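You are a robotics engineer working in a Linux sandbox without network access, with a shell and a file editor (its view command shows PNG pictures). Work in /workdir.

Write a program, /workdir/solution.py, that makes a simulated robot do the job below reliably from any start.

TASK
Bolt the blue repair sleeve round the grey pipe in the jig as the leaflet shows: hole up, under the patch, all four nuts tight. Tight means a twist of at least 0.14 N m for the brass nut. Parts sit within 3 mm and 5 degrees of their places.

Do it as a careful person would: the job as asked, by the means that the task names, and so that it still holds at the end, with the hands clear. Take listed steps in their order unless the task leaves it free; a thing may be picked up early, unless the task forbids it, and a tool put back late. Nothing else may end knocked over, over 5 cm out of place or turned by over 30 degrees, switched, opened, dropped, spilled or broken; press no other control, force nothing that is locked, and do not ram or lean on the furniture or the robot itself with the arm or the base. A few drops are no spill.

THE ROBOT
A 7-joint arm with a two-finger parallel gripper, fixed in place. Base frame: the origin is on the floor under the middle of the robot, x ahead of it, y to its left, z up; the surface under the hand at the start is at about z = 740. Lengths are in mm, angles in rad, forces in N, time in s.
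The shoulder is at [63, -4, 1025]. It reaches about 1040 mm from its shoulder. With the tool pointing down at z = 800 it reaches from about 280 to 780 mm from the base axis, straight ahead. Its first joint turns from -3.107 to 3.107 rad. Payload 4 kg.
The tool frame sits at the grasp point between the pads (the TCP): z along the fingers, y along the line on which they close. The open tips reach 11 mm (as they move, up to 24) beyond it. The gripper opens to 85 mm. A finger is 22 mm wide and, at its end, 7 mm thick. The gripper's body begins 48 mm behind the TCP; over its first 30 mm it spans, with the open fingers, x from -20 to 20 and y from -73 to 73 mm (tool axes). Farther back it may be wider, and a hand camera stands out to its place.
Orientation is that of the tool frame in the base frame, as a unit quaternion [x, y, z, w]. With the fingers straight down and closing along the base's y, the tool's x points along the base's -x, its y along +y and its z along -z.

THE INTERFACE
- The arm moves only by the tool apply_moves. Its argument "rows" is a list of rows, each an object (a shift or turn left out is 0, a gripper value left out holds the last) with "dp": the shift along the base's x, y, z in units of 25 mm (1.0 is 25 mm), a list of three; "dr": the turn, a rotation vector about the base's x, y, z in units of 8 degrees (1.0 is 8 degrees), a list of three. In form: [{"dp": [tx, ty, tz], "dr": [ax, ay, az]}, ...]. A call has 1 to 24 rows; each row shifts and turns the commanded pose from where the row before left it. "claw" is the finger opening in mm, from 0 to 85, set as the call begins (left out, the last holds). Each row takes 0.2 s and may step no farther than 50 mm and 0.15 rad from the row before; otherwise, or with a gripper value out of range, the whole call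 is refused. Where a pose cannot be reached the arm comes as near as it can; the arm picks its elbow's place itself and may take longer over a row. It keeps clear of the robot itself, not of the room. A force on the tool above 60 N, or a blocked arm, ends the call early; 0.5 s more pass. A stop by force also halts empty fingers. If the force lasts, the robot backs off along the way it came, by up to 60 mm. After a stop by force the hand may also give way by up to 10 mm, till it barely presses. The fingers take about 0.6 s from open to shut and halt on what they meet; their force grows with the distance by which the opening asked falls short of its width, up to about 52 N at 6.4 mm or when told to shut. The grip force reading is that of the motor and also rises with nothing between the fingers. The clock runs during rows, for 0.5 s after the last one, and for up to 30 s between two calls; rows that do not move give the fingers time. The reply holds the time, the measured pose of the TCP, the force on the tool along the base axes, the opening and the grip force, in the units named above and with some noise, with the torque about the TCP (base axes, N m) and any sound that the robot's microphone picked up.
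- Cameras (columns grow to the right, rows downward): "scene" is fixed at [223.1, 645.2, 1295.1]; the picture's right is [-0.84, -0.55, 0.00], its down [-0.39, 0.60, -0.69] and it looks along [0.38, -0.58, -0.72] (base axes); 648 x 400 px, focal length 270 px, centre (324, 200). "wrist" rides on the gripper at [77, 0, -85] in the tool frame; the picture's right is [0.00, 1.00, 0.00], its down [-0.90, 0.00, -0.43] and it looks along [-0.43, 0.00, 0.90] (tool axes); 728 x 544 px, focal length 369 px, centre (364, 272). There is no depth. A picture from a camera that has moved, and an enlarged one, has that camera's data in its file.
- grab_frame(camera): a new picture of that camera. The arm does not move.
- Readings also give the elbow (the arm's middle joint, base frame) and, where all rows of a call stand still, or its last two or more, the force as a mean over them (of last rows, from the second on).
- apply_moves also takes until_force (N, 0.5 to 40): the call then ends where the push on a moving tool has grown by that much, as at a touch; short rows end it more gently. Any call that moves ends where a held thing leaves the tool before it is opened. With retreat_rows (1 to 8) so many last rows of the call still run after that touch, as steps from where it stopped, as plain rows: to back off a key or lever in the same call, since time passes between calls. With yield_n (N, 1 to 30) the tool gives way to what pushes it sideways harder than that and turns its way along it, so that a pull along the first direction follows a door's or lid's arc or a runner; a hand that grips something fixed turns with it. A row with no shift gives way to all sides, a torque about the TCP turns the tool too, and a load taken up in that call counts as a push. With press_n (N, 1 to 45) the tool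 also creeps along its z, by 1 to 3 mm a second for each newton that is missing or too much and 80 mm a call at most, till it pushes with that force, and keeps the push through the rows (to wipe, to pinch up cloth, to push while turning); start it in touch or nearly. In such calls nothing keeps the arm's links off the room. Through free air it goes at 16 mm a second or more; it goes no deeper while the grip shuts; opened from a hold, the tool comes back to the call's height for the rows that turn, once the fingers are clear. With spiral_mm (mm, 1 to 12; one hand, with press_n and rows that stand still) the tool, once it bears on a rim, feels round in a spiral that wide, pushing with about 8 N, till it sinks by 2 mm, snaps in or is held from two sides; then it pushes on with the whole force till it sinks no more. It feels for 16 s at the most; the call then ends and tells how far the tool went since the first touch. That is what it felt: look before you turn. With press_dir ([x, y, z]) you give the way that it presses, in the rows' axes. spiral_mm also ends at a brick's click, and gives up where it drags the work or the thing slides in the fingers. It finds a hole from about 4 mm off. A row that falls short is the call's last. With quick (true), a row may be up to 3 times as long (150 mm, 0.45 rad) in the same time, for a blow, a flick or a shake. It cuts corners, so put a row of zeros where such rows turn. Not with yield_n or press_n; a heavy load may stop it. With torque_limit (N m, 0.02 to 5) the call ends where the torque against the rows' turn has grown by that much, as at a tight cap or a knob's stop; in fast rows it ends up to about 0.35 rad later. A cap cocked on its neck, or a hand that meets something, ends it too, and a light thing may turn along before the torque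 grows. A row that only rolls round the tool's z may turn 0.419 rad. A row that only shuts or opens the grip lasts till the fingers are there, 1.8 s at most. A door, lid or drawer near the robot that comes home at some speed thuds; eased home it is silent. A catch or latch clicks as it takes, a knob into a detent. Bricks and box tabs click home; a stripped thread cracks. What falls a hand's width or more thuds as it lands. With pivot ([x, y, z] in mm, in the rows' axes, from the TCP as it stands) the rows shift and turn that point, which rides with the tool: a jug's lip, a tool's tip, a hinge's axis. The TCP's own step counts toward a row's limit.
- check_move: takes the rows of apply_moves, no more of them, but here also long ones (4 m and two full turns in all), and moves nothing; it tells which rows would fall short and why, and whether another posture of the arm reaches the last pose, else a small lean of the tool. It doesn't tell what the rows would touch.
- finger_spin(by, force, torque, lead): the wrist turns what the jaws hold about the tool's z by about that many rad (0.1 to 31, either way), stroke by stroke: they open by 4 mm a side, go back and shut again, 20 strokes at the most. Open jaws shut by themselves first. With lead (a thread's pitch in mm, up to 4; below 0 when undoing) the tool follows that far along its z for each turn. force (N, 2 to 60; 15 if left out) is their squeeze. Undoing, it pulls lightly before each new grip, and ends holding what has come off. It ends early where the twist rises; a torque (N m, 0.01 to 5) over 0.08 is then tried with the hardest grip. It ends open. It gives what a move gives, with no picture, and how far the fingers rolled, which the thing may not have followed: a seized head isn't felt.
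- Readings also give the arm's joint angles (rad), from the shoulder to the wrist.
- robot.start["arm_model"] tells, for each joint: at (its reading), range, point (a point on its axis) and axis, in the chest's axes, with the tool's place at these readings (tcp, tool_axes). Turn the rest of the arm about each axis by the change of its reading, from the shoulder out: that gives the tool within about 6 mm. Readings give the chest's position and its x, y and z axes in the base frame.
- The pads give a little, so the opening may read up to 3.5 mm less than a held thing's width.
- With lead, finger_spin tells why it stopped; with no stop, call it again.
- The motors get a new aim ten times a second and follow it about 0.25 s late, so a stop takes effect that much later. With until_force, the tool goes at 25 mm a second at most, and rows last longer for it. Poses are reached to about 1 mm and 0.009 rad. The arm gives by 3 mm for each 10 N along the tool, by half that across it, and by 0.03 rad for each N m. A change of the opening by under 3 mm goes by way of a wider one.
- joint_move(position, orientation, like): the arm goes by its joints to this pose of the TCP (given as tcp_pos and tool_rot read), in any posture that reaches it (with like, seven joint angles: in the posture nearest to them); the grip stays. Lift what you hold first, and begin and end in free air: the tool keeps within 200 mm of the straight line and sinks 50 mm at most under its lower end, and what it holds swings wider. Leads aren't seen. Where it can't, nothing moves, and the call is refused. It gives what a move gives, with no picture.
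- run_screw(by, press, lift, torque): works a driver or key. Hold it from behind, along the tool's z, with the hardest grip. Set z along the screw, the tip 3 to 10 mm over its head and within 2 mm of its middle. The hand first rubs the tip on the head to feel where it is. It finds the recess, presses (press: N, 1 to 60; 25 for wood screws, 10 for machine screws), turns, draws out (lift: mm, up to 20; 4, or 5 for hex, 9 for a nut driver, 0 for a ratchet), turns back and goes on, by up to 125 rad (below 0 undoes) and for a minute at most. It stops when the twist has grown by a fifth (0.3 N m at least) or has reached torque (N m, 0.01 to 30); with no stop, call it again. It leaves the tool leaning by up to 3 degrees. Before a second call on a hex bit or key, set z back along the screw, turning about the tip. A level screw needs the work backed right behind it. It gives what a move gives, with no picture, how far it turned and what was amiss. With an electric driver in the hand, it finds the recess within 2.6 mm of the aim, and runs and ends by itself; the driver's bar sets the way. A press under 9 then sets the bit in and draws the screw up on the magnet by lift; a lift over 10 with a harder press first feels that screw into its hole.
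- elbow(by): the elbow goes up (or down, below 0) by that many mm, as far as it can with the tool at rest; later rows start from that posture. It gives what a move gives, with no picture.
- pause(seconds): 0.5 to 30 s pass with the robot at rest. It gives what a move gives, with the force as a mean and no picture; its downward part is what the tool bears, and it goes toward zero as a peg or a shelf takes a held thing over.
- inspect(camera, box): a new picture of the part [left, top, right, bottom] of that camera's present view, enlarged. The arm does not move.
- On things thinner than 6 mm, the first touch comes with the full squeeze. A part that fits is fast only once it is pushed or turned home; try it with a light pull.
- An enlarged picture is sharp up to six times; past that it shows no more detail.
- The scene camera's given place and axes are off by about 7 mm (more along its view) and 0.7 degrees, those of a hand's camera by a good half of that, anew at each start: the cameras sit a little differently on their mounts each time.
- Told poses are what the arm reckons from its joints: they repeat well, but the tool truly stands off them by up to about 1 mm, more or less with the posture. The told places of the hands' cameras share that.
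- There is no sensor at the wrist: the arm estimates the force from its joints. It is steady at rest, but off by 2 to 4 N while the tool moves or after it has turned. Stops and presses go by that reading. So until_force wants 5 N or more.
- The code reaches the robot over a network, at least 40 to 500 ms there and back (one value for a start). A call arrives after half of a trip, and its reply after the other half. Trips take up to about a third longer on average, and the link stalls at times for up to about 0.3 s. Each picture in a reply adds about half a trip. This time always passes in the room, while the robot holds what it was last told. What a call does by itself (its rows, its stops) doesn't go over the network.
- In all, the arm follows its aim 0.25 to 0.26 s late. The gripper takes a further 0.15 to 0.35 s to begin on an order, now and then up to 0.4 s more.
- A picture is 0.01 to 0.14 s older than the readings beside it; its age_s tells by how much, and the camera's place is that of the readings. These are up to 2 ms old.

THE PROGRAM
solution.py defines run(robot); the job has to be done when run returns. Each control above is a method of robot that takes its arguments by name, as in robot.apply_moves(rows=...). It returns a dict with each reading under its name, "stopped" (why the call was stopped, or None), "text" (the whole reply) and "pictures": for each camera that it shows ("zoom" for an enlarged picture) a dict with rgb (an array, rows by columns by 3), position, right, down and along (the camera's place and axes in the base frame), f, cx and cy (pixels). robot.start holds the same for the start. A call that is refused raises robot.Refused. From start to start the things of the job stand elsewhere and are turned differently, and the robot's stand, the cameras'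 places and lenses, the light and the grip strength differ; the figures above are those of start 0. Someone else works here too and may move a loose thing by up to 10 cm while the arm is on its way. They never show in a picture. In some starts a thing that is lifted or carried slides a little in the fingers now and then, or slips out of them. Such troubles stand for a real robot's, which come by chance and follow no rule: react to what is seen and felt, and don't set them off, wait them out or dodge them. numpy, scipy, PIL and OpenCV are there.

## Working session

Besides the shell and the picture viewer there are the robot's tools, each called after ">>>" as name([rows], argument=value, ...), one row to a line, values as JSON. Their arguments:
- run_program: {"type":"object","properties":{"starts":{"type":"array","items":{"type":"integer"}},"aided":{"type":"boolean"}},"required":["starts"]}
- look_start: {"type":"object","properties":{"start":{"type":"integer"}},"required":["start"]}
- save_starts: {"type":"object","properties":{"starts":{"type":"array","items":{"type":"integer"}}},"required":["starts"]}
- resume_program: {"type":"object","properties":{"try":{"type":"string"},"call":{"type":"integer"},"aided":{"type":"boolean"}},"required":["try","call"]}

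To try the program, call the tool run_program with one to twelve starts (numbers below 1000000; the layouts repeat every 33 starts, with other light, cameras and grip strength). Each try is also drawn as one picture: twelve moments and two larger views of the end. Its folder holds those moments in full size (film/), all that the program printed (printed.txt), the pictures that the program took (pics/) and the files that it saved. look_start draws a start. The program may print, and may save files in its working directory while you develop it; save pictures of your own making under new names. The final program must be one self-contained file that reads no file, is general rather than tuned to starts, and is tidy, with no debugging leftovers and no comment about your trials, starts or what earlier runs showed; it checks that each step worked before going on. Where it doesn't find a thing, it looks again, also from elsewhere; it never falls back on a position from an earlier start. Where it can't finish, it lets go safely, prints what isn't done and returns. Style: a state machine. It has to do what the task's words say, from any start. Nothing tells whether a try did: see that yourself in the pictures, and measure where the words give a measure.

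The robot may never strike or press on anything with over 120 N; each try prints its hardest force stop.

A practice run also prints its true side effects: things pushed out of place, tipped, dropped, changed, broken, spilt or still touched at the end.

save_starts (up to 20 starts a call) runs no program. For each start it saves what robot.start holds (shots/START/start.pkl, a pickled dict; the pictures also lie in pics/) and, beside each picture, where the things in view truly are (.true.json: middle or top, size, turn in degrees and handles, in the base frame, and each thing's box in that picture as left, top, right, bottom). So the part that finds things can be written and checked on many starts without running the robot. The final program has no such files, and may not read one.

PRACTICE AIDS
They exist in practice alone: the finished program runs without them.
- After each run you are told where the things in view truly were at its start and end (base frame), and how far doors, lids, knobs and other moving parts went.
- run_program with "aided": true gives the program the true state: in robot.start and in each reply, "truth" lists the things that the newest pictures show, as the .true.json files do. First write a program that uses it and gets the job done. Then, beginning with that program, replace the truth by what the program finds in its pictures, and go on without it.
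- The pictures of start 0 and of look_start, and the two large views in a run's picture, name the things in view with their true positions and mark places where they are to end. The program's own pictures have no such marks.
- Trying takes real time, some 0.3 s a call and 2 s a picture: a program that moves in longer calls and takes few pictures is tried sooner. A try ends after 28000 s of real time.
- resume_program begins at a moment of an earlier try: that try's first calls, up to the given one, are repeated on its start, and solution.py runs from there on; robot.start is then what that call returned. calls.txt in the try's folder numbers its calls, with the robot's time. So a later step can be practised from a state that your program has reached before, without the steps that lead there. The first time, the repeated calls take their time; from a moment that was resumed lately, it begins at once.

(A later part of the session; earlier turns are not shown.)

```bash
cd /workdir; cat src/c_vision.py
```

```text
# ---------------------------------------------------------------- pictures

def ramp(value, zero, one):
    return np.clip((value - zero) / (one - zero), 0, 1)


def blur(image, sigma):
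    return cv2.GaussianBlur(image, (0, 0), sigma)


def sample(image, pixels):
    """The image at a two-dimensional array of (column, row) places."""
    return np.float32(cv2.remap(image, np.float32(pixels), None, cv2.INTER_LINEAR, borderMode=cv2.BORDER_REPLICATE))


def grain(image, sigma):
    """The direction across edges as a double angle, of length near 1 on a clear edge and 0 elsewhere."""
    soft = blur(image, sigma)
    gx, gy = (cv2.Sobel(soft, cv2.CV_32F, *order) * sigma / 8 for order in ((1, 0), (0, 1)))
    xx, yy, xy = (gx * gx).sum(2), (gy * gy).sum(2), (gx * gy).sum(2)
    level = xx + yy
    return np.dstack([xx - yy, 2 * xy]) / (0.5 * level + 0.5 * cv2.dilate(level, np.ones((3, 3))) + 6e-4)[..., None]


class Mount:
    """The place of the wrist camera on the tool; all views share it, so calibration betters them all."""

    def __init__(self):
        self.pose = TOLD_MOUNT


class View:
    """A picture of the wrist camera."""

    def __init__(self, picture, opening, mount):
        self.mount = mount
        self.rgb = blur(np.asarray(picture["rgb"], np.uint8), 0.7)
        self.f = picture["f"]
        self.centre = np.array([picture["cx"], picture["cy"]]) - 0.5
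        self.size = np.array(self.rgb.shape[1::-1])
        axes = Rotation.from_matrix(np.c_[picture["right"], picture["down"], picture["along"]]).as_matrix()
        self.hand = pose(axes, picture["position"]) @ inverse(TOLD_MOUNT)
        self.gripper = gripper_shape(round(opening, 1))
        self._grains = {}
        self._free = None

    @property
    def log(self):
        return cv2.LUT(self.rgb, np.log(np.arange(20, 276, dtype=np.float32)))

    @property
    def camera(self):
        return self.hand @ self.mount.pose

    def pixels(self, in_camera):
        return in_camera[..., :2] / np.maximum(in_camera[..., 2:], 1.0) * self.f + self.centre

    def project(self, points):
        return self.pixels(apply(inverse(self.camera), points))

    def scale(self, point):
        """Pixels per mm at that point."""
        return self.f / max(apply(inverse(self.camera), point)[2], 30.0)

    def in_frame(self, pixels):
        return ((pixels > 3) & (pixels < self.size - 4)).all(-1)

    def past_gripper(self, pixels):
        """Which pixels lie in the picture and well clear of the gripper's outline."""
        if self._free is None or self._free[0] is not self.mount.pose:
            free = np.ones(self.rgb.shape[:2], np.uint8)
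            for corners in self.gripper.corners:
                outline = self.pixels(apply(inverse(self.mount.pose), corners))
                cv2.fillConvexPoly(free, cv2.convexHull(outline.round().astype(np.int32)), 0)
            slack = 41 if self.mount.pose is TOLD_MOUNT else 7
            self._free = (self.mount.pose, cv2.erode(free, np.ones((slack, slack), np.uint8)))
        at = np.clip(pixels.round().astype(int), 0, self.size - 1)
        return self.in_frame(pixels) & (self._free[1][at[..., 1], at[..., 0]] > 0)

    def grain(self, pixels, slack):
        """The edge directions at the pixels, gathered from about `slack` pixels round them."""
        level = int(np.clip(round(np.log2(max(slack, 1.0))), 0, 4))
        if level not in self._grains:
            self._grains[level] = np.uint8(128.5 + 127 * blur(grain(self.log, 0.8 + 0.2 * level), 0.6 * 2 ** level))
        return (sample(self._grains[level], pixels) - 128) / 127

    def edge_offsets(self, pixels, normals, reach):
        """For each pixel, the way along its normal to the likeliest edge, and whether there is one."""
        step = max(1.0, reach / 12)
        count = int(np.ceil(reach / step)) + 2
        ways = np.arange(-count, count + 1) * step
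        lines = pixels[:, None] + normals[:, None] * ways[None, :, None]
        beside = normals[:, None, ::-1] * [-1, 1]
        profile = sum(sample(self.rgb, lines + k * beside) for k in (-1.5, 0, 1.5)) / 3
        slope = np.linalg.norm(profile[:, 2:] - profile[:, :-2], axis=2) / 2
        slope *= 140 / (profile.mean((1, 2))[:, None] + 30)
        before, here, after = slope[:, :-2], slope[:, 1:-1], slope[:, 2:]
        peak = (here > before) & (here >= after) & (here > 3.5)
        way = ways[2:-2] + step * np.where(peak, 0.5 * (before - after) / (before - 2 * here + after - 1e-6), 0)
        merit = peak * np.sqrt(np.minimum(here, 40)) * np.exp(-2 * (way / reach) ** 2)
        best = merit.argmax(1)[:, None]
        return np.take_along_axis(way, best, 1)[:, 0], merit.max(1) > 0


# ---------------------------------------------------------------- fitting shapes to pictures

def visible_edges(view, shape, seen, others):
    """The edge rows of a shape at pose `seen` in the camera's frame that nothing hides, with pixels and normals."""
    eye = inverse(seen)[:3, 3]
    rows = shape.seen_from(eye)
    pixels = view.pixels(apply(seen, rows[:, :3]))
    rows = rows[view.in_frame(pixels) if shape is view.gripper else view.past_gripper(pixels)]
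    rows = rows[~shape.hides(eye, rows[:, :3])]
    for other, place in others:
        into = inverse(place) @ view.camera
        rows = rows[~other.hides(into[:3, 3], apply(into @ seen, rows[:, :3]))]
    pixels = view.pixels(apply(seen, rows[:, :3]))
    tangents = view.pixels(apply(seen, rows[:, :3] + 0.1 * rows[:, 3:6])) - pixels
    return rows, pixels, unit(tangents[:, ::-1] * [-1, 1])


def adjust(terms, spread, reaches):
    """Robust least squares on edge distances.

    A term is (view, shape, others, seen), where seen(x) is the shape's pose in the camera's frame.
    `spread` is the prior spread of each unknown, `reaches` how far to seek edges in each round, in mm.
    """
    spread = np.maximum(spread, 1e-6)
    x = np.zeros(len(spread))
    for reach in reaches:
        errors, slopes, weights = [], [], []
        for view, shape, others, seen in terms:
            rows, pixels, normals = visible_edges(view, shape, seen(x), others)
            if len(rows) < 5:
                continue
            span = max(2.5, reach * view.f / np.median(apply(seen(x), rows[:, :3])[:, 2]))
            way, found = view.edge_offsets(pixels, normals, span)
            noise = max(0.4, 0.2 * span)
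            moved = [view.pixels(apply(seen(x + dx), rows[:, :3])) - pixels for dx in 1e-4 * np.eye(len(x))]
            slopes.append(np.sum(np.array(moved) * normals, 2).T / (1e-4 * noise))
            errors.append(-way / noise)
            weights.append(found * rows[:, 6] ** 2)
        if not errors:
            break
        error, slope, weight = np.concatenate(errors), np.vstack(slopes), np.concatenate(weights)
        dx = np.zeros(len(x))
        for _ in range(8):
            weighted = slope.T * (0.3 * weight / (1 + (error + slope @ dx) ** 2) ** 1.5)
            dx = -np.linalg.solve(weighted @ slope + np.diag(spread ** -2), weighted @ error + x / spread ** 2)
        x += dx
    return x


def agreement(shape, places, views, others=(), slack=0.0):
    """How well the pictures' edges follow the shape at each of some nearby poses, from 0 to about 1."""
    places = np.asarray(places)
    total, weight = np.zeros(len(places)), 0.0
    for view in views:
        seen = inverse(view.camera) @ places
        rows = visible_edges(view, shape, seen[0], others)[0]
        stride = 1 + len(rows) * len(places) // 60000
        rows = rows[::stride]
        if len(rows):
            points = rows[:, :3] @ seen[:, :3, :3].transpose(0, 2, 1) + seen[:, None, :3, 3]
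            pixels = view.pixels(points)
            t = unit(view.pixels(points + 0.1 * rows[:, 3:6] @ seen[:, :3, :3].transpose(0, 2, 1)) - pixels)
            found = view.grain(pixels, slack * view.scale(places[0, :3, 3]))
            match = found[..., 0] * (t[..., 1] ** 2 - t[..., 0] ** 2) - found[..., 1] * 2 * t[..., 0] * t[..., 1]
            total += stride * (match * view.in_frame(pixels)) @ rows[:, 6]
            weight += stride * rows[:, 6].sum()
    return total / max(weight, 0.15 * shape.edges[:, 6].sum())


def in_frame_of(frame, place):
    """A function from six small numbers to `place` shifted and turned by them in the axes of `frame`."""
    local = inverse(frame) @ place
    return lambda six: frame @ nudge(six) @ local


def home_in(shape, place, views, spread, others=(), frame=None, rounds=4):
    """A coarse search round `place`, in ever smaller clouds of trial poses."""
    random = np.random.default_rng(0)
    spread = np.array(spread, float)
    size = np.abs(shape.edges[:, :2]).max()
    for _ in range(rounds):
        moved = in_frame_of(place if frame is None else frame, place)
        trials = [place] + [moved(six) for six in random.uniform(-1, 1, (250, 6)) * spread]
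        slack = 0.25 * max(spread[:3].max(), size * spread[3:].max())
        place = trials[np.argmax(agreement(shape, trials, views, others, min(slack, 0.15 * size, 3.0)))]
        spread = spread * 0.55
    return place


def fit(shape, place, views, spread, others=(), frame=None, reaches=(2.0, 1.2, 0.7, 0.5)):
    """The agreement and the pose, near `place`, that suit the pictures best."""
    moved = in_frame_of(place if frame is None else frame, place)
    terms = [(view, shape, others, lambda x, into=inverse(view.camera): into @ moved(x)) for view in views]
    place = moved(adjust(terms, spread, reaches))
    return float(agreement(shape, [place], views, others)[0]), place


def recognise(shape, guess, views, spread, others=(), frame=None):
    """The score and the pose of a shape that lies within `spread` of a guess."""
    starts = (guess, home_in(shape, guess, views, spread, others, frame))
    fits = [fit(shape, start, views, np.divide(spread, 3), others, frame) for start in starts]
    return max(fits, key=lambda pair: pair[0])


def calibrate(jig, views, others=()):
    """Sets the camera's place on the tool from views of the jig and the fingers; gives the jig's pose."""
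    mount = views[0].mount
    fingers = views[0].gripper
    moved = home_in(fingers, views[0].hand, views[:1], (9, 9, 9, 0, 0, 0), rounds=5)
    mount.pose = inverse(moved) @ views[0].camera
    jig = home_in(SHAPES["jig"], jig, views, (10, 10, 4, 0, 0, 0.03), others)
    start, terms = mount.pose, []
    for k, view in enumerate(views):
        def jig_seen(x, k=k, hand=view.hand):
            camera = shift(*x[10 + 3 * k:13 + 3 * k]) @ hand @ nudge(x[:6]) @ start
            return inverse(camera) @ jig @ flat(*x[6:10])
        terms.append((view, SHAPES["jig"], others, jig_seen))
        terms.append((view, view.gripper, (), lambda x: inverse(nudge(x[:6]) @ start)))
    spread = [2, 2, 2, 0.02, 0.02, 0.02, 5, 5, 5, 0.03] + [0.05] * 3 * len(views)
    x = adjust(terms, np.array(spread), (4, 3, 2, 1.5, 1, 0.7, 0.5, 0.5))
    mount.pose = nudge(x[:6]) @ start
    return jig @ flat(*x[6:10])


# ---------------------------------------------------------------- finding things on the bench

def colours(log):
    """How much each pixel of a log picture looks like each material."""
    warm = log[..., 0] - log[..., 2]
    green = log[..., 1] - (log[..., 0] + log[..., 2]) / 2
    light = log.mean(-1)
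    around = blur(cv2.dilate(blur(light, 2), np.ones((21, 21))), 5)
    grey = ramp(np.abs(warm + 0.05), 0.36, 0.22) * ramp(np.abs(green), 0.15, 0.08)
    return {"wood": ramp(warm, 0.22, 0.4) * ramp(green, -0.15, -0.05),
            "blue": ramp(warm, -0.28, -0.55) * ramp(green, -0.3, -0.18),
            "red": ramp(warm, 0.3, 0.6) * ramp(green, -0.12, -0.25),
            "black": grey * ramp(around - light, 0.4, 0.8) * ramp(light, 4.9, 4.5),
            "grey": grey}


class Chart:
    """Views laid flat on a level plane over the bench; rows run along x and columns along y."""
    CELL = 2.0

    def __init__(self, views, height, centre, radius):
        ticks = np.arange(-radius, radius + 1, self.CELL)
        self.points = np.dstack(np.meshgrid(centre[0] + ticks, centre[1] + ticks, [height], indexing="ij"))
        self.layers = []
        for view in views:
            pixels = view.project(self.points)
            steep = ramp(unit(view.camera[:3, 3] - self.points)[..., 2], 0.5, 1.0) ** 2
            soft = blur(view.log, max(0.3, 0.35 * self.CELL * view.scale((*centre[:2], height))))
            self.layers.append((sample(soft, pixels), (steep * view.past_gripper(pixels)).astype(np.float32)))

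    def mean(self, measure):
        total = sum(np.atleast_3d(measure(image)) * weight[..., None] for image, weight in self.layers)
        return np.squeeze(total / (sum(weight for _, weight in self.layers)[..., None] + 0.01)).astype(np.float32)

    def under(self, image, length, width, yaw):
        """The mean of the image under a turned rectangle round each cell."""
        count = int(np.hypot(length, width) / 2 / self.CELL) + 1
        x, y = np.mgrid[-count:count + 1, -count:count + 1] * self.CELL
        kernel = (ramp(length / 2 - np.abs(x * np.cos(yaw) + y * np.sin(yaw)), -1, 1)
                  * ramp(width / 2 - np.abs(y * np.cos(yaw) - x * np.sin(yaw)), -1, 1))
        return cv2.filter2D(image, -1, (kernel / kernel.sum()).astype(np.float32), borderType=cv2.BORDER_CONSTANT)

    def peaks(self, merit, yaws, count, apart):
        """The (x, y, yaw) at which the images merit(yaw) are highest, no two alike."""
        merits, found = np.array([np.uint8(255 * np.clip(merit(yaw), 0, 1)) for yaw in yaws]), []
        for _ in range(count):
            k, i, j = np.unravel_index(merits.argmax(), merits.shape)
            if merits[k, i, j] < 8:
                break
            found.append((*self.points[i, j, :2], yaws[k]))
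            local = apply(inverse(flat(*self.points[i, j], yaws[k])), self.points)
            near = (np.abs(local[..., 0]) < apart[0]) & (np.abs(local[..., 1]) < apart[1])
            merits[np.abs(wrap(yaws - yaws[k], np.pi))[:, None, None] < apart[2] * near] = 0
        return found

    def blobs(self, colour, length, width, slot, count):
        """Where a rectangle of that colour stands out, with a slot of another colour down its middle."""
        image = self.mean(lambda log: colours(log)[colour])
        face, grown = length * (width - slot), (length + 16) * (width + 16)

        def merit(yaw):
            inside = length * (width * self.under(image, length, width, yaw) - slot * self.under(image, length, slot, yaw))
            border = grown * self.under(image, length + 16, width + 16, yaw) - inside
            return inside / face - border / (grown - face)

        return self.peaks(merit, np.arange(0, 180, 7.5) * DEG, count, (length / 2, width / 2, 28 * DEG))

    def bars(self, length, width, count):
        """Where a grey band is shaded along its whole length, as a round bar is."""
        grey = self.mean(lambda log: colours(log)["grey"] - colours(log)["black"])
        edges = self.mean(lambda log: grain(log, 0.7))

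        def merit(yaw):
            shaded = self.under(edges @ np.float32([np.cos(2 * yaw), -np.sin(2 * yaw)]), length, width + 6, yaw)
            return shaded * ramp(self.under(grey, length, width - 8, yaw), 0.55, 0.9)

        return self.peaks(merit, np.arange(0, 180, 3.0) * DEG, count, (length / 3, width / 2, 20 * DEG))


# The coloured face of a thing: its size, a slot down its middle, and its height and the origin's over the bench.
Face = namedtuple("Face", "colour length width slot height origin")
FACES = {"jig": Face("wood", 235, 100, 0, 10, 0), "peg board": Face("wood", 164, 76, 0, 14, 0),
         "pipe rest": Face("wood", 140, 42, 0, 10, 0), "wrench": Face("red", 96, 16, 0, 118, 0),
         "lower shell": Face("blue", 60, 83, 32, 22, 0), "upper shell": Face("blue", 60, 83, 0, 14, 0),
         "pipe": Face("grey", 200, 27, 0, 22, 22), "patch": Face("black", 56, 33, 0, 8, -1.8)}
LYING = np.array([1, 1, 0.05, 0, 0, 0.03])
LEANING = np.array([1, 1, 1, 0, 0.01, 0.01])


def best_views(shape, place, views, count):
    """The views that show most of a shape."""
    points = apply(place, shape.edges[::5, :3])
    shares = np.array([view.past_gripper(view.project(points)).mean() for view in views])
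    merits = shares ** 2 * [view.scale(place[:3, 3]) * unit(view.camera[:3, 3] - place[:3, 3])[2] ** 2 for view in views]
    return [views[k] for k in np.argsort(-merits)[:count] if shares[k] > 0.3]


def paint(face, place, views):
    """The share of a face that has the right colour."""
    chart = Chart(views, place[2, 3] - face.origin + face.height, place[:3, 3], face.length / 2 + 40)
    x, y, _ = np.abs(apply(inverse(flat(*place[:3, 3], yaw_of(place))), chart.points)).transpose(2, 0, 1)
    inside = (x < face.length / 2 - 3) & (y < face.width / 2 - 4) & (y >= 0.6 * face.slot)
    return chart.mean(lambda log: colours(log)[face.colour])[inside].mean()


def detect(name, views, bench, centre, radius, others=()):
    """Seeks a thing that lies on the bench within `radius` of `centre`; gives (score, pose) pairs, best first."""
    shape, face = SHAPES[name], FACES[name]
    chart = Chart(views, bench + face.height, centre, radius + face.length / 2)
    found = []
    for x, y, yaw in chart.bars(face.length, face.width, 12) if name == "pipe" else chart.blobs(*face[:4], 8):
        place = flat(x, y, bench + face.origin, yaw)
        near = best_views(shape, place, views, 4)
        if not near:
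            continue
        if name == "pipe":
            place = home_in(shape, place, near, (0, 10, 16, 0, 0.12, 0.05), others)
            place = home_in(shape, place, near, (70, 0, 0, 0, 0, 0), others, rounds=1)
            place = home_in(shape, place, near, (4, 4, 6, 0, 0.08, 0.03), others, rounds=3)
        else:
            place = home_in(shape, place, near, (14, 10, 0, 0, 0, min(0.35, 22 / face.length)), others)
        score, place = fit(shape, place, near, 5 * (LEANING if name == "pipe" else LYING), others)
        found.append((score * ramp(paint(face, place, near), 0.1, 0.55), place))
    return sorted(found, key=lambda pair: -pair[0])


def hole_roll(pipe, views, others):
    """The turn about the pipe's x from its z to the yellow ring round the hole; None if no ring shows."""
    step = 0.2
    rolls = np.linspace(-np.pi, np.pi, round(2 * np.pi * PIPE_RADIUS / step), endpoint=False)
    x, roll = np.meshgrid(np.arange(-80, 81) * step, rolls)
    outward = np.dstack([0 * x, -np.sin(roll), np.cos(roll)])
    points = apply(pipe, x[..., None] * X + PIPE_RADIUS * outward)
    total, weights = 0.0, 0.02
    for view in views:
        eye, pixels = view.camera[:3, 3], view.project(points)
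        weight = ramp(np.sum(unit(eye - points) * (outward @ pipe[:3, :3].T), 2), 0.35, 1) * view.past_gripper(pixels)
        for shape, place in others:
            weight *= ~shape.hides(apply(inverse(place), eye), apply(inverse(place), points[:, 80]))[:, None]
        log = sample(view.log, pixels)
        yellow = log[..., :2].mean(2) - log[..., 2]
        total = total + weight * ramp(yellow - np.percentile(yellow, 20, axis=1, keepdims=True), 0.1, 0.35)
        weights = weights + weight
    around, along = np.mgrid[-70:71, -60:61] * step
    off_ring = np.abs(np.hypot(PIPE_RADIUS * np.sin(around / PIPE_RADIUS), along) - RING_RADIUS)
    on, beside = ramp(off_ring, 1.0, 0.2), ramp(np.abs(off_ring - 2.2), 1.0, 0.2)
    image = np.pad(total / weights, ((70, 70), (0, 0)), mode="wrap")
    match = cv2.filter2D(image, -1, on / on.sum() - beside / beside.sum())[70:-70, 60:-60].max(1)
    return rolls[match.argmax()] if match.max() > 0.15 else None
```

```bash
cd /workdir; cat src/d_arm.py src/e_grips.py src/f_bench.py
```

```text
# ---------------------------------------------------------------- the arm

class Trouble(Exception):
    """A step did not work."""


def pointing(heading, lean=(0, 0, 0), place=(0, 0, 0)):
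    """A tool pose: fingers down and the camera toward the heading, then turned by the rotation vector `lean`."""
    return shift(*place) @ turn(lean) @ turn(heading * Z) @ turn(np.pi * X)


def lean_of(tool):
    return swing(-Z, tool[:3, 2])


def heading_of(tool):
    return yaw_of(turn(-lean_of(tool)) @ tool)


def raised(place, height):
    return shift(z=height) @ place


class Arm:
    """Moves the tool, and takes the wrist camera's pictures. Poses are those that the pictures go by."""

    def __init__(self, robot):
        self.robot = robot
        self.reading = robot.start
        self.mount = Mount()
        self.bias = np.zeros(3)
        self.looks = 0
        self.aim = self.tool
        model = robot.start["arm_model"]
        column, shoulder, _, elbow, _, wrist, _ = np.array(model["point"])
        self.shoulder = np.add(robot.start["chest position"], [*column[:2], shoulder[2]])
        self.upper_arm, self.forearm, self.hand = np.linalg.norm(np.diff([shoulder, elbow, wrist, model["tcp"]], axis=0), axis=1)

    @property
    def tool(self):
        return pose(Rotation.from_quat(self.reading["tool_rot"]).as_matrix(), self.reading["tcp_pos"] + self.bias)

    @property
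    def opening(self):
        return float(np.clip(self.reading["gripper_width"], 0, 86))

    def to_wrist(self, tool):
        return tool[:3, 3] - self.hand * tool[:3, 2] - self.shoulder

    def roll(self, tool):
        """About the angle of the last joint."""
        way = self.to_wrist(tool)
        return wrap(heading_of(tool) - np.arctan2(way[1], way[0]))

    def reaches(self, tool, spare=8.0):
        """Whether the arm gets there with its elbow up and some way to spare."""
        way = self.to_wrist(tool)
        span = np.linalg.norm(way)
        if not 265 < span < self.upper_arm + self.forearm - spare or np.hypot(*way[:2]) < 180:
            return False
        bend = np.arccos((span ** 2 + self.forearm ** 2 - self.upper_arm ** 2) / (2 * span * self.forearm))
        forearm = apply(turn(bend * unit(np.cross(Z, way))), way)
        return angle_between(forearm, tool[:3, 2]) < 1.95 and abs(self.roll(tool)) < 162 * DEG

    def within_reach(self, tool, pivot=None):
        """The pose, leant toward the robot about the pivot as far as it takes to reach it."""
        pivot = tool[:3, 3] if pivot is None else pivot
        axis = unit(np.cross(pivot - self.shoulder, Z))
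        leant = (about(pivot, lean * DEG * axis) @ tool for lean in range(50))
        return next(filter(self.reaches, leant), tool)

    def viewpoint(self, target, roll, away):
        """The tool pose that shows the target, clear of the fingers, from that far away."""
        tool = pointing(roll + np.arctan2(*(target - self.shoulder)[1::-1]))
        sight = self.mount.pose[:3, 3] + away * apply(turn(-15 * DEG * Y), Z)
        return self.within_reach(shift(*(target - apply(tool, sight))) @ tool, target)

    def call(self, control, **arguments):
        """Runs a control that moves the arm its own way."""
        self.reading = getattr(self.robot, control)(**arguments)
        self.aim = self.tool
        return self.reading

    def follow(self, poses, step=40.0, rest=0, **options):
        """Goes straight from pose to pose, `step` mm a row at most; tells whether nothing stopped it."""
        rows, last = [], self.aim
        for target in poses:
            way, twist = target[:3, 3] - last[:3, 3], turn_between(last, target)
            count = int(max(np.linalg.norm(way) / step, np.linalg.norm(twist) / 0.14)) + 1
            rows += [{"dp": (way / count / 25).tolist(), "dr": (twist / count / (8 * DEG)).tolist()}] * count
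            last = target
        rows += [{}] * rest
        for first in range(0, len(rows), 24):
            self.call("apply_moves", rows=rows[first:first + 24], **options)
            if self.reading["stopped"] or "out of reach" in self.reading["text"]:
                return False
        self.aim = last
        return True

    def move(self, *poses, **options):
        if not self.follow(poses, **options):
            raise Trouble(f"the arm stopped ({self.reading['stopped'] or 'out of reach'})")

    def claw(self, opening):
        self.move(rest=3, claw=float(np.clip(opening, 0, FULLY_OPEN)))

    def look(self, points=None, margin=8.0):
        """A picture; with points, the part round them enlarged."""
        if points is None:
            picture = self.robot.grab_frame(camera="wrist")["pictures"]["wrist"]
        else:
            whole = self.robot.start["pictures"]["wrist"]
            size = np.array(whole["rgb"].shape[1::-1])
            seen = apply(inverse(self.tool @ self.mount.pose), points)
            depth = np.maximum(seen[:, 2:], 30)
            pixels = np.vstack([(seen[:, :2] + s * margin) / depth for s in SIDES]) * whole["f"] + size / 2
            half = size * np.clip((np.ptp(pixels, axis=0) / size).max(), 1 / 6, 1) / 2
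            middle = np.clip((pixels.min(0) + pixels.max(0)) / 2, half, size - half)
            box = np.r_[middle - half, middle + half].round().astype(int).tolist()
            picture = self.robot.inspect(camera="wrist", box=box)["pictures"]["zoom"]
        view = View(picture, self.opening, self.mount)
        self.looks += 1
        change = (view.hand[:3, 3] - self.tool[:3, 3]) / min(self.looks, 12)
        self.bias, self.aim = self.bias + change, shift(*change) @ self.aim
        return view

    def sweep(self, target, height):
        """The poses of a way to above the target, no lower than the height, with the last joint within its range."""
        ends = [np.r_[tool[:2, 3], max(tool[2, 3], height), lean_of(tool), self.roll(tool)] for tool in (self.aim, target)]
        change = ends[1] - ends[0]
        count = int(max(np.linalg.norm(change[:3]) / 38, np.linalg.norm(change[3:]) / 0.13)) + 2
        return [self.within_reach(pointing(row[6] - self.roll(pointing(0, row[3:6], row[:3])), row[3:6], row[:3]))
                for row in np.linspace(*ends, count)]

    def fly(self, poses, **options):
        """A move through free air, at whose end the reckoned aim is drawn toward the measured pose."""
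        self.move(*poses, rest=1, **options)
        self.aim = shift(*0.3 * (self.tool - self.aim)[:3, 3]) @ about(self.aim[:3, 3], 0.3 * turn_between(self.aim, self.tool)) @ self.aim

    def feel(self, target, force):
        """Goes slowly to the target, or until something is in the way."""
        self.follow([target], step=5, until_force=force)


# ---------------------------------------------------------------- ways to grip the parts

# A pinch: the tool's heading in the part's frame (at 0 the fingers close along y), the middle between the
# finger tips, the width there, how far the tool may lean about the closing line, and how unwelcome it is.
Pinch = namedtuple("Pinch", "heading tips width lean cost")
PINCHES = {
    "lower shell": [Pinch(90, (0, y, 8), 59.6, 30, abs(y) / 4) for y in (0, -20, 20, -29, 29)]
    + [Pinch(0, (x, 0, 25), 69, 30, 14) for x in (-17, 17)],
    "upper shell": [Pinch(0, (0, 0, 10), 76.3, 4, 0), Pinch(90, (0, 0, 14.7), 60, 20, 6)]
    + [Pinch(90, (0, y, 2), 60, 20, 10) for y in (-30.5, 30.5)] + [Pinch(0, (x, 0, 10), 80.6, 30, 14) for x in (-17, 17)],
    "pipe": [Pinch(0, (s * x, 0, -5), 26.8, 20, cost) for s in SIDES
             for x, cost in ((53, 0), (48, 1), (59, 1), (65, 3), (0, 0), (24, 1))],
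    "patch": [Pinch(0, (x, 0, 3), 32, 30, abs(x) / 2) for x in (0, -4, 4, -9, 9, -16, 16)] + [Pinch(90, (0, 0, 3.5), 56, 50, 10)],
    "washer": [Pinch(heading, (0, 0, z), 18.5, 12, cost) for heading in range(0, 180, 15) for z, cost in ((-1.5, 0), (0.5, 20))],
    "nut": [Pinch(heading, (0, 0, 2.5), 13, 12, 0) for heading in (0, 60, 120)]}

# A grip: the tool's pose in the part's frame, and the opening with which the fingers go round the part.
Grip = namedtuple("Grip", "hold width opening cost")


@lru_cache(maxsize=None)
def grips_of(kind):
    """Every pinch, from both sides and at every lean; leaning fingers keep their lowest corner at the pinch's height."""
    leans = sorted({s * lean for s in SIDES for lean in (0, 2, 4, 6, 9, 12, 16, 20, 25, 30, 35, 40, 45, 50)})
    rolls = range(-45, 46, 5) if kind == "pipe" else [0]
    pivot = 20 if kind == "patch" else 4
    grips = []
    for pinch, flip, lean, roll, room in product(PINCHES[kind], (0, 180), leans, rolls, (8, 4.5)):
        if abs(lean) <= pinch.lean:
            hold = (turn(roll * DEG * X) @ pointing((pinch.heading + flip) * DEG, place=pinch.tips)
                    @ shift(pivot * np.sin(lean * DEG), 0, -11 * abs(np.sin(lean * DEG))) @ turn(lean * DEG * Y))
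            grips.append(Grip(hold @ shift(z=-tip_reach(pinch.width)), pinch.width, min(pinch.width + room, FULLY_OPEN),
                              pinch.cost + 2 * abs(lean) + abs(roll) / 3 + 2 * (8 - room)))
    return grips


# ---------------------------------------------------------------- what is where

PARTS = ("lower shell", "pipe", "patch", "upper shell")
WASHERS = tuple(f"washer {k}" for k in (1, 2, 3, 4))
NUTS = tuple(f"nut {k}" for k in (1, 2, 3, 4))
LIKELY, SURE = 0.25, 0.42


class Bench:
    """Knows where things are, by looking at them, and takes the hand past them."""

    def __init__(self, arm):
        self.arm = arm
        self.level = 740.0
        self.places = {}
        self.pegged = {}
        self.held = None
        self.in_hand = None

    def others(self, *names):
        return [(shape_of(name), place) for name, place in self.places.items() if name not in (*names, self.held)]

    def hiding(self, name, place):
        """The other things near enough to hide some of it."""
        return [(shape, there) for shape, there in self.others(name, "backdrop") if distance(place, there) < 220]

    def note(self, name, place):
        if name == "pipe":
            place = place @ turn(np.arctan2(-place[2, 1], place[2, 2]) * X)
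        self.places[name] = place
        if name == "peg board":
            self.places.update({piece: place @ on_board for piece, on_board in self.pegged.items()})

    def travel(self, target, opening=None):
        """Takes the hand to the target: high when it is empty, and as low as is clear when it carries a part."""
        def clear(tool):
            load = [(shape_of(self.held), tool @ self.in_hand)] if self.held else []
            return (all(apply(place, shape.wire)[:, 2].min() > self.level + 25 for shape, place in load)
                    and clearance(hand_at(tool, opening or self.arm.opening) + load, self.others(), 12) >= 12)

        for height in range(60 if self.held else 130, 300, 10):
            way = self.arm.sweep(target, self.level + height)
            if all(map(clear, way)):
                break
        self.arm.fly([*way, target], **({} if opening is None else {"claw": float(opening)}))

    def view(self, spot, roll, away):
        self.travel(self.arm.viewpoint(np.array(spot, float), roll * DEG, away), FULLY_OPEN)
        return self.arm.look()

    def scan(self, roll):
        """Pictures of all the bench within reach, out along its near side and back along its far side."""
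        near = [self.view((490, y, self.level), roll, 380) for y in (60, 250, 440, 630)]
        return near + [self.view((680, y, self.level), roll - 170, 380) for y in (600, 430, 260, 90)]

    def detect(self, name, views, centre=(580, 330), radius=380):
        return [pair for pair in detect(name, views, self.level, centre, radius, self.others(name, "backdrop")) if pair[0] > LIKELY]

    def survey(self, roll):
        """Finds the jig, calibrates the camera on it, and notes what else the pictures show."""
        views = self.scan(roll)
        jigs = self.detect("jig", views)
        if not jigs:
            raise Trouble("the jig is not to be seen")
        jig = calibrate(jigs[0][1], best_views(SHAPES["jig"], jigs[0][1], views, 4))
        close = []
        for turned in (-130, 0, 130):
            close.append(self.view(jig[:3, 3] + 15 * Z, turned, 230))
            close.append(self.arm.look(apply(jig, list(product((-37, 37), (-29, 29), [14])))))
        jig = calibrate(calibrate(jig, close), close)
        if agreement(SHAPES["jig"], [jig], close)[0] < LIKELY:
            raise Trouble("the views of the jig do not agree")
        self.level, self.places = jig[2, 3], {"jig": jig}
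        views += close[::2]
        for name in ("peg board", "wrench", *PARTS, "pipe rest"):
            for _, place in self.detect(name, views)[:1]:
                self.note(name, place)
        if "peg board" not in self.places:
            self.find("peg board")
        board = self.places["peg board"]
        near = best_views(SHAPES["peg board"], board, views, 4)
        side = max(SIDES, key=lambda s: sum(agreement(SHAPES["washer"], [board @ shift(x, 20 * s, PEG_SHOULDER)], near)[0] for x in PEGS))
        for washer, nut, x in zip(WASHERS, NUTS, PEGS):
            self.pegged[washer] = shift(x, 20 * side, PEG_SHOULDER)
            self.pegged[nut] = flat(x, -20 * side, PEG_SHOULDER, np.pi / 2)
        self.note("peg board", board)
        back = max(apply(place, shape.wire)[:, 0].max() for shape, place in self.others("wrench"))
        self.note("backdrop", shift(max(jig[0, 3] + 120, back + 15), jig[1, 3], self.level))

    def close_up(self, name, place):
        return self.arm.look(apply(place, shape_of(name).wire))

    def confirm(self, name, guess, spread, views=None):
        """Whether a close look shows the thing near the guess; if so, its place is noted."""
        score, place = recognise(shape_of(name), guess, views or [self.close_up(name, guess)], spread, self.hiding(name, guess))
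        if score > SURE:
            self.note(name, place)
        return score > SURE

    def find(self, name):
        """Seeks a thing anew: round its last place, and then over all the bench."""
        if name in self.pegged:
            return self.find("peg board")
        last = self.places.pop(name, None)
        for everywhere in (False, True)[last is None:]:
            if everywhere:
                found = self.detect(name, self.scan(40))
            else:
                found = self.detect(name, [self.view(last[:3, 3], roll, 330) for roll in (-90, 0, 90)], last[:3, 3], 150)
            for _, place in found[:3]:
                views = []
                for roll in (-60, 60):
                    self.view(place[:3, 3], roll, 250)
                    views.append(self.close_up(name, place))
                if last is not None and abs(wrap(yaw_of(place) - yaw_of(last))) > np.pi / 2:
                    place = place @ turn(np.pi * Z)
                if self.confirm(name, place, (6, 4, 3, 0.02, 0.04, 0.04), views):
                    return None
        raise Trouble(f"the {name} is not to be found")

    def check_hold(self):
        """Looks how the part sits in the fingers, as it may have slid."""
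        shape = shape_of(self.held)
        view = self.close_up(self.held, self.arm.tool @ self.in_hand)
        guess, tips = view.hand @ self.in_hand, view.hand @ shift(z=tip_reach(self.arm.opening) - 4)
        others = self.hiding(self.held, guess)
        score, place = fit(shape, guess, [view], (1, 1, 0.05, 0.003, 0.003, 0.02), others, tips)
        for spread in ((3, 1, 3, 0.02, 0.1, 0.05), (10, 1, 8, 0.02, 0.4, 0.05)):
            slid = recognise(shape, guess, [view], spread, others, tips)
            if slid[0] > score + 0.08:
                score, place = slid
        if score < SURE:
            raise Trouble(f"the {self.held} does not sit well in the fingers")
        self.in_hand = inverse(view.hand) @ place
        return place
```

```bash
cd /workdir; cat src/g_hand.py src/h_job.py
```

```text
# ---------------------------------------------------------------- picking and placing

APPROACH = 55.0

# How far over its place a part is last looked at, and how far over it the fingers take it (below 0: they press).
RISE = {"lower shell": 15, "pipe": 20, "patch": 34, "upper shell": 38, "washer": 17, "nut": 7}
SHORT = {"washer": 2.5, "nut": -3.0}


def both_ways(place):
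    return [place, place @ turn(np.pi * Z)]


def any_way(place):
    return [place @ turn(k * 15 * DEG * Z) for k in range(24)]


class Hand:
    """Takes parts and puts them down."""

    def __init__(self, bench):
        self.bench, self.arm = bench, bench.arm
        self.origin = None
        self.blocked = []

    def room(self, tool, opening, others):
        """The room that the hand has at a pose and on its way out of it, up to 3 mm; below 0 if it cannot be there."""
        if not (self.arm.reaches(tool) and self.arm.reaches(raised(tool, 20), 5)):
            return -1.0
        room = 3.0 if apply(tool, gripper_shape(round(opening)).wire)[:, 2].min() > self.bench.level else -1.0
        for back in (0, 15, 35, APPROACH):
            if room > 0:
                room = clearance(hand_at(tool @ shift(z=-back), opening), others, room)
        return room

    def plan(self, name, goals, grips=None):
        """The best grip on a part, and the one of goals(grip) to take it to; None if no grip will do."""
        arm, place, others = self.arm, self.bench.places[name], self.bench.others(name)
        roll, rooms = arm.roll(arm.aim), {}

        def room(tool, opening):
            key = (*tool.round(2).flat, opening)
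            if key not in rooms:
                rooms[key] = self.room(tool, opening, others)
            return rooms[key]

        options = []
        for grip in grips or grips_of(kind_of(name)):
            tool = place @ grip.hold
            failed = sum(distance(tool, bad) < 12 and abs(tool[:3, 1] @ bad[:3, 1]) > 0.95 for bad in self.blocked)
            cost = grip.cost + abs(arm.roll(tool) - roll) + 30 * failed
            options += [(cost + extra, needed, grip, tool) for needed, extra in ((3.0, 0), (1.5, 10), (0.4, 30))]
        for _, needed, grip, tool in sorted(options, key=lambda option: option[0]):
            if room(tool, grip.opening) >= needed:
                for goal in sorted(goals(grip), key=lambda goal: abs(arm.roll(goal @ grip.hold) - arm.roll(tool))):
                    if (room(raised(goal, max(SHORT.get(kind_of(name), 0), 0)) @ grip.hold, grip.opening) > 0.2
                            and self.room(tool, grip.opening, [(shape_of(name), place)]) > 0.4):
                        return grip, goal
        return None

    def reach_for(self, name, planner):
        """Brings the open fingers round a part, by a plan that is made anew after each look; gives the plan."""
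        arm, bench = self.arm, self.bench
        seen = False
        for _ in range(8):
            if name not in bench.places:
                bench.find(name)
            grip, goal = planner()
            tool = bench.places[name] @ grip.hold
            above = arm.within_reach(tool @ shift(z=-APPROACH))
            if seen and distance(arm.aim, above) < 15 and np.linalg.norm(turn_between(arm.aim, above)) < 0.3:
                arm.fly([above, arm.within_reach(tool @ shift(z=-APPROACH + 10))], claw=grip.opening)
                arm.feel(tool, 10)
                if distance(arm.tool, tool) > 2.5:
                    self.blocked.append(tool)
                    raise Trouble(f"the fingers met something on their way to the {name}")
                return grip, goal
            bench.travel(above, min(grip.opening + 20, FULLY_OPEN))
            seen = bench.confirm(name, bench.places[name], 4 * (LEANING if name == "pipe" else LYING))
            if not seen:
                bench.find(name)
        raise Trouble(f"the {name} is not where it was seen")

    def take(self, name, grip):
        arm, bench = self.arm, self.bench
        arm.claw(grip.width - (4.5 if name == "patch" else 8))
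        if not -4 < arm.opening - grip.width < 1.5:
            raise Trouble(f"the fingers did not close on the {name}")
        self.origin = bench.places[name]
        bench.held, bench.in_hand = name, inverse(arm.tool) @ self.origin
        bench.check_hold()
        bench.pegged.pop(name, None)
        arm.move(raised(arm.aim, 16), step=8)

    def put(self, goal):
        """Lowers the held part onto the goal."""
        arm, bench, kind = self.arm, self.bench, kind_of(self.bench.held)

        def tool_for(height):
            return raised(goal, height) @ inverse(bench.in_hand)

        if np.linalg.norm((goal - self.origin)[:2, 3]) < 5:
            arm.fly([tool_for(RISE[kind])])
        else:
            bench.travel(arm.within_reach(tool_for(RISE[kind])))
        for _ in range(4):
            bench.check_hold()
            arm.move(tool_for(RISE[kind] - 3))
            arm.feel(tool_for(SHORT.get(kind, 0)), 8)
            off = (bench.check_hold() - goal)[:3, 3]
            if np.hypot(*off[:2]) < (1.4 if kind == "nut" else 2.5) and off[2] < 2 + max(SHORT.get(kind, 0), 0):
                return
            arm.fly([raised(arm.aim, RISE[kind] - min(off[2], RISE[kind] - 4))], step=8)
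        raise Trouble(f"the {bench.held} does not go down into its place")

    def let_go(self):
        """Opens the fingers and backs them out."""
        arm, bench = self.arm, self.bench
        if bench.held:
            bench.note(bench.held, arm.tool @ bench.in_hand)
        bench.held = None
        if arm.reading["gripper_force"] > 4:
            arm.claw(arm.opening + 6)
        arm.fly([arm.aim @ shift(z=-20), arm.within_reach(arm.aim @ shift(z=-APPROACH))], step=15)

    def transfer(self, name, planner):
        """Takes a part to the planned goal and sees that it is there; gives that goal."""
        grip, goal = self.reach_for(name, planner)
        self.take(name, grip)
        self.put(goal)
        self.let_go()
        if not self.bench.confirm(name, goal, (3, 3, 0.3, 0.01, 0.01, 0.05)):
            raise Trouble(f"the {name} is not where it was put")
        return goal


# ---------------------------------------------------------------- the job

PITCH = 1.25
TORQUE = 0.25
TRIES = 6


class Job:
    """The state machine: each state is a method that does one step, checks it and gives the next state."""

    def __init__(self, robot):
        self.arm = Arm(robot)
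        self.bench = Bench(self.arm)
        self.hand = Hand(self.bench)
        self.done = []
        self.troubles = Counter()

    def seat(self, name):
        """The pose of a part in the finished sleeve."""
        if name == "lower shell":
            return self.bench.places["jig"] @ shift(z=PLATE_TOP)
        lower = self.bench.places["lower shell"]
        axis = flat(*lower[:2, 3], self.bench.level + PLATE_TOP + AXIS_HEIGHT, yaw_of(lower))
        if name in PARTS:
            return axis
        return axis @ shift(*STUDS[int(name[-1]) - 1], BOSS_TOP + WASHER_HEIGHT * (name in NUTS))

    def free_places(self, name):
        """Where a part can be put down for a while."""
        bench = self.bench
        if name == "pipe" and "pipe rest" in bench.places:
            yield from (bench.places["pipe rest"] @ shift(x, 0, 8.5 + PIPE_RADIUS * np.sqrt(2)) for x in (-20, 20))
        others = bench.others(name)
        known = cv2.convexHull(np.float32([place[:2, 3] for _, place in bench.others("backdrop")]))
        spots = [(x, y) for x, y in product(range(380, 700, 15), range(0, 600, 15)) if cv2.pointPolygonTest(known, (x, y), False) > 0]
        places = [shift(x, y, bench.level - shape_of(name).wire[:, 2].min()) for x, y in spots]
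        yield from sorted(places, key=lambda place: distance(place, bench.places[name]) / 20
                          - min(shape.gap(apply(inverse(there), [place[:3, 3]]))[0] for shape, there in others))[:4]

    def plan(self, name, places, ways):
        def goals(grip):
            upright = turn(np.arctan2(-grip.hold[1, 2], -grip.hold[2, 2]) * X) if name == "pipe" else np.eye(4)
            return [way @ upright for way in ways(place)]

        for place in places:
            plan = self.hand.plan(name, goals)
            if plan:
                return plan
        return None

    def parking(self, name):
        plan = self.plan(name, self.free_places(name), both_ways if name == "pipe" else any_way)
        if plan is None:
            raise Trouble(f"no grip on the {name} is free")
        return plan

    def install(self, name):
        """Puts a part in its seat, by way of a free place if no one grip serves for both taking and seating it."""
        seat, ways = self.seat(name), both_ways if name in PARTS else any_way
        for _ in range(3):
            goal = self.hand.transfer(name, lambda: self.plan(name, [seat], ways) or self.parking(name))
            if distance(goal, seat) < 1 and distance(self.bench.places[name], seat) < 2.2:
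                self.done.append(name)
                return
        raise Trouble(f"the {name} is not in its seat")

    def survey(self):
        start = self.arm.viewpoint(np.array([490, 60, self.bench.level]), 70 * DEG, 380)
        self.arm.call("joint_move", position=start[:3, 3].tolist(), like=[0.1, 0.5, 0, 1.4, 0, 1.3, 1.2],
                      orientation=Rotation.from_matrix(start[:3, :3]).as_quat().tolist())
        self.bench.survey(70 + 15 * sum(self.troubles.values()))
        return self.clear_jig

    def clear_jig(self):
        bench, space = self.bench, Shape()
        space.box((-78, 78), (-45, 45), (PLATE_TOP, 80), 0)
        for name in PARTS[1:]:
            if name == "pipe" and name not in bench.places:
                bench.find(name)
            if name in bench.places and clearance([(shape_of(name), bench.places[name])], [(space, bench.places["jig"])], 1) < 0:
                self.hand.transfer(name, lambda: self.parking(name))
        return self.lower_shell

    def lower_shell(self):
        self.install("lower shell")
        return self.pipe

    def pipe(self):
        self.install("pipe")
        return self.hole_up

    def hole_up(self):
        bench, seat = self.bench, self.seat("pipe")
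        ring = apply(seat, list(product((-14, 14), (-14, 14), (0, 14))))
        others = bench.hiding("pipe", seat)
        self.bench.travel(self.arm.within_reach(min((way @ pointing(0, place=(-53, 0, 75)) for way in both_ways(seat)),
                          key=lambda tool: abs(self.arm.roll(tool) - self.arm.roll(self.arm.aim)))), 60)
        roll = hole_roll(seat, [self.arm.look(ring)], others)
        if roll is not None and abs(roll) < 2 * DEG:
            self.done.append("hole up")
            return self.patch
        wanted = np.pi * np.sign(seat[1, 0]) if roll is None else -roll

        def planner():
            off = apply(inverse(seat), bench.places["pipe"][:3, 3])
            bench.note("pipe", seat @ shift(off[0]))
            for step in np.unique(np.minimum(abs(wanted), np.arange(80, 0, -10) * DEG))[::-1] * np.sign(wanted):
                grips = [grip._replace(cost=grip.cost + 30 * angle_between(apply(turn(step * X), grip.hold[:3, 2]), -Z))
                         for grip in grips_of("pipe") if abs(grip.hold[0, 2]) < 0.01 and grip.hold[0, 3] * grip.hold[0, 0] < -40]
                plan = self.hand.plan("pipe", lambda grip: [seat @ turn(step * X)], grips)
                if plan:
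                    return plan
            raise Trouble("the pipe cannot be rolled")

        self.hand.transfer("pipe", planner)
        return self.hole_up

    def patch(self):
        self.install("patch")
        return self.upper_shell

    def upper_shell(self):
        self.install("upper shell")
        return self.washers

    def washers(self):
        for name in WASHERS:
            if name not in self.done:
                self.install(name)
        return self.nuts

    def nuts(self):
        for name in NUTS:
            if name not in self.done:
                top = raised(self.seat(name), STUD_TOP - AXIS_HEIGHT - BOSS_TOP - WASHER_HEIGHT)
                grip, goal = self.hand.reach_for(name, lambda: self.plan(name, [top], any_way))
                self.hand.take(name, grip)
                self.hand.put(goal)
                self.screw(name)
                self.done.append(name)
        return self.tighten

    def screw(self, name):
        """Turns the nut between the fingers down until it is tight on its washer."""
        arm, bench, seat = self.arm, self.bench, self.seat(name)
        if bench.held:
            bench.note(name, arm.tool @ bench.in_hand)
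        bench.held = None
        for _ in range(5):
            before = bench.places[name][2, 3] - seat[2, 3]
            reply = arm.call("finger_spin", by=31, force=15, lead=PITCH, torque=TORQUE)
            height = max(before - PITCH * reply["fingers rolled"] / (2 * np.pi), 0)
            guess = flat(*raised(seat, height)[:3, 3], heading_of(arm.tool))
            if not bench.confirm(name, guess, (0.6, 0.6, 4, 0, 0, 0.5)):
                raise Trouble(f"{name} is not on its stud")
            height = bench.places[name][2, 3] - seat[2, 3]
            if "twist" in (reply["stopped"] or ""):
                if height > 1.5:
                    raise Trouble(f"{name} binds above its washer")
                self.hand.let_go()
                return
            tips = apply(arm.aim, tip_reach(13) * Z)
            arm.move(shift(*(raised(seat, height + 2.5)[:3, 3] - tips)) @ arm.aim)
        raise Trouble(f"{name} does not come tight")

    def tighten(self):
        for name in NUTS:
            if f"{name} tight" not in self.done:
                self.hand.reach_for(name, lambda: self.hand.plan(name, lambda grip: [self.bench.places[name]]))
                self.screw(name)
                self.done.append(f"{name} tight")
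        return self.finish

    def finish(self):
        self.bench.view(self.seat("pipe")[:3, 3], np.degrees(self.arm.roll(self.arm.aim)), 330)
        print("The sleeve is bolted on.")

    def recover(self):
        """Puts back what the fingers still hold, and brings the hand clear."""
        arm, bench = self.arm, self.bench
        if bench.held and arm.reading["gripper_force"] > 4:
            bench.travel(raised(self.hand.origin, 16) @ inverse(bench.in_hand))
            arm.feel(self.hand.origin @ inverse(bench.in_hand), 8)
        self.hand.let_go()

    def run(self):
        state = self.survey
        while state:
            try:
                state = state()
            except (Trouble, self.arm.robot.Refused) as trouble:
                print(f"{state.__name__}: {trouble}")
                self.troubles[len(self.done)] += 1
                self.recover()
                if self.troubles[len(self.done)] >= TRIES:
                    print("Not finished. Done so far:", ", ".join(self.done) or "nothing")
                    return


def run(robot):
    Job(robot).run()
```

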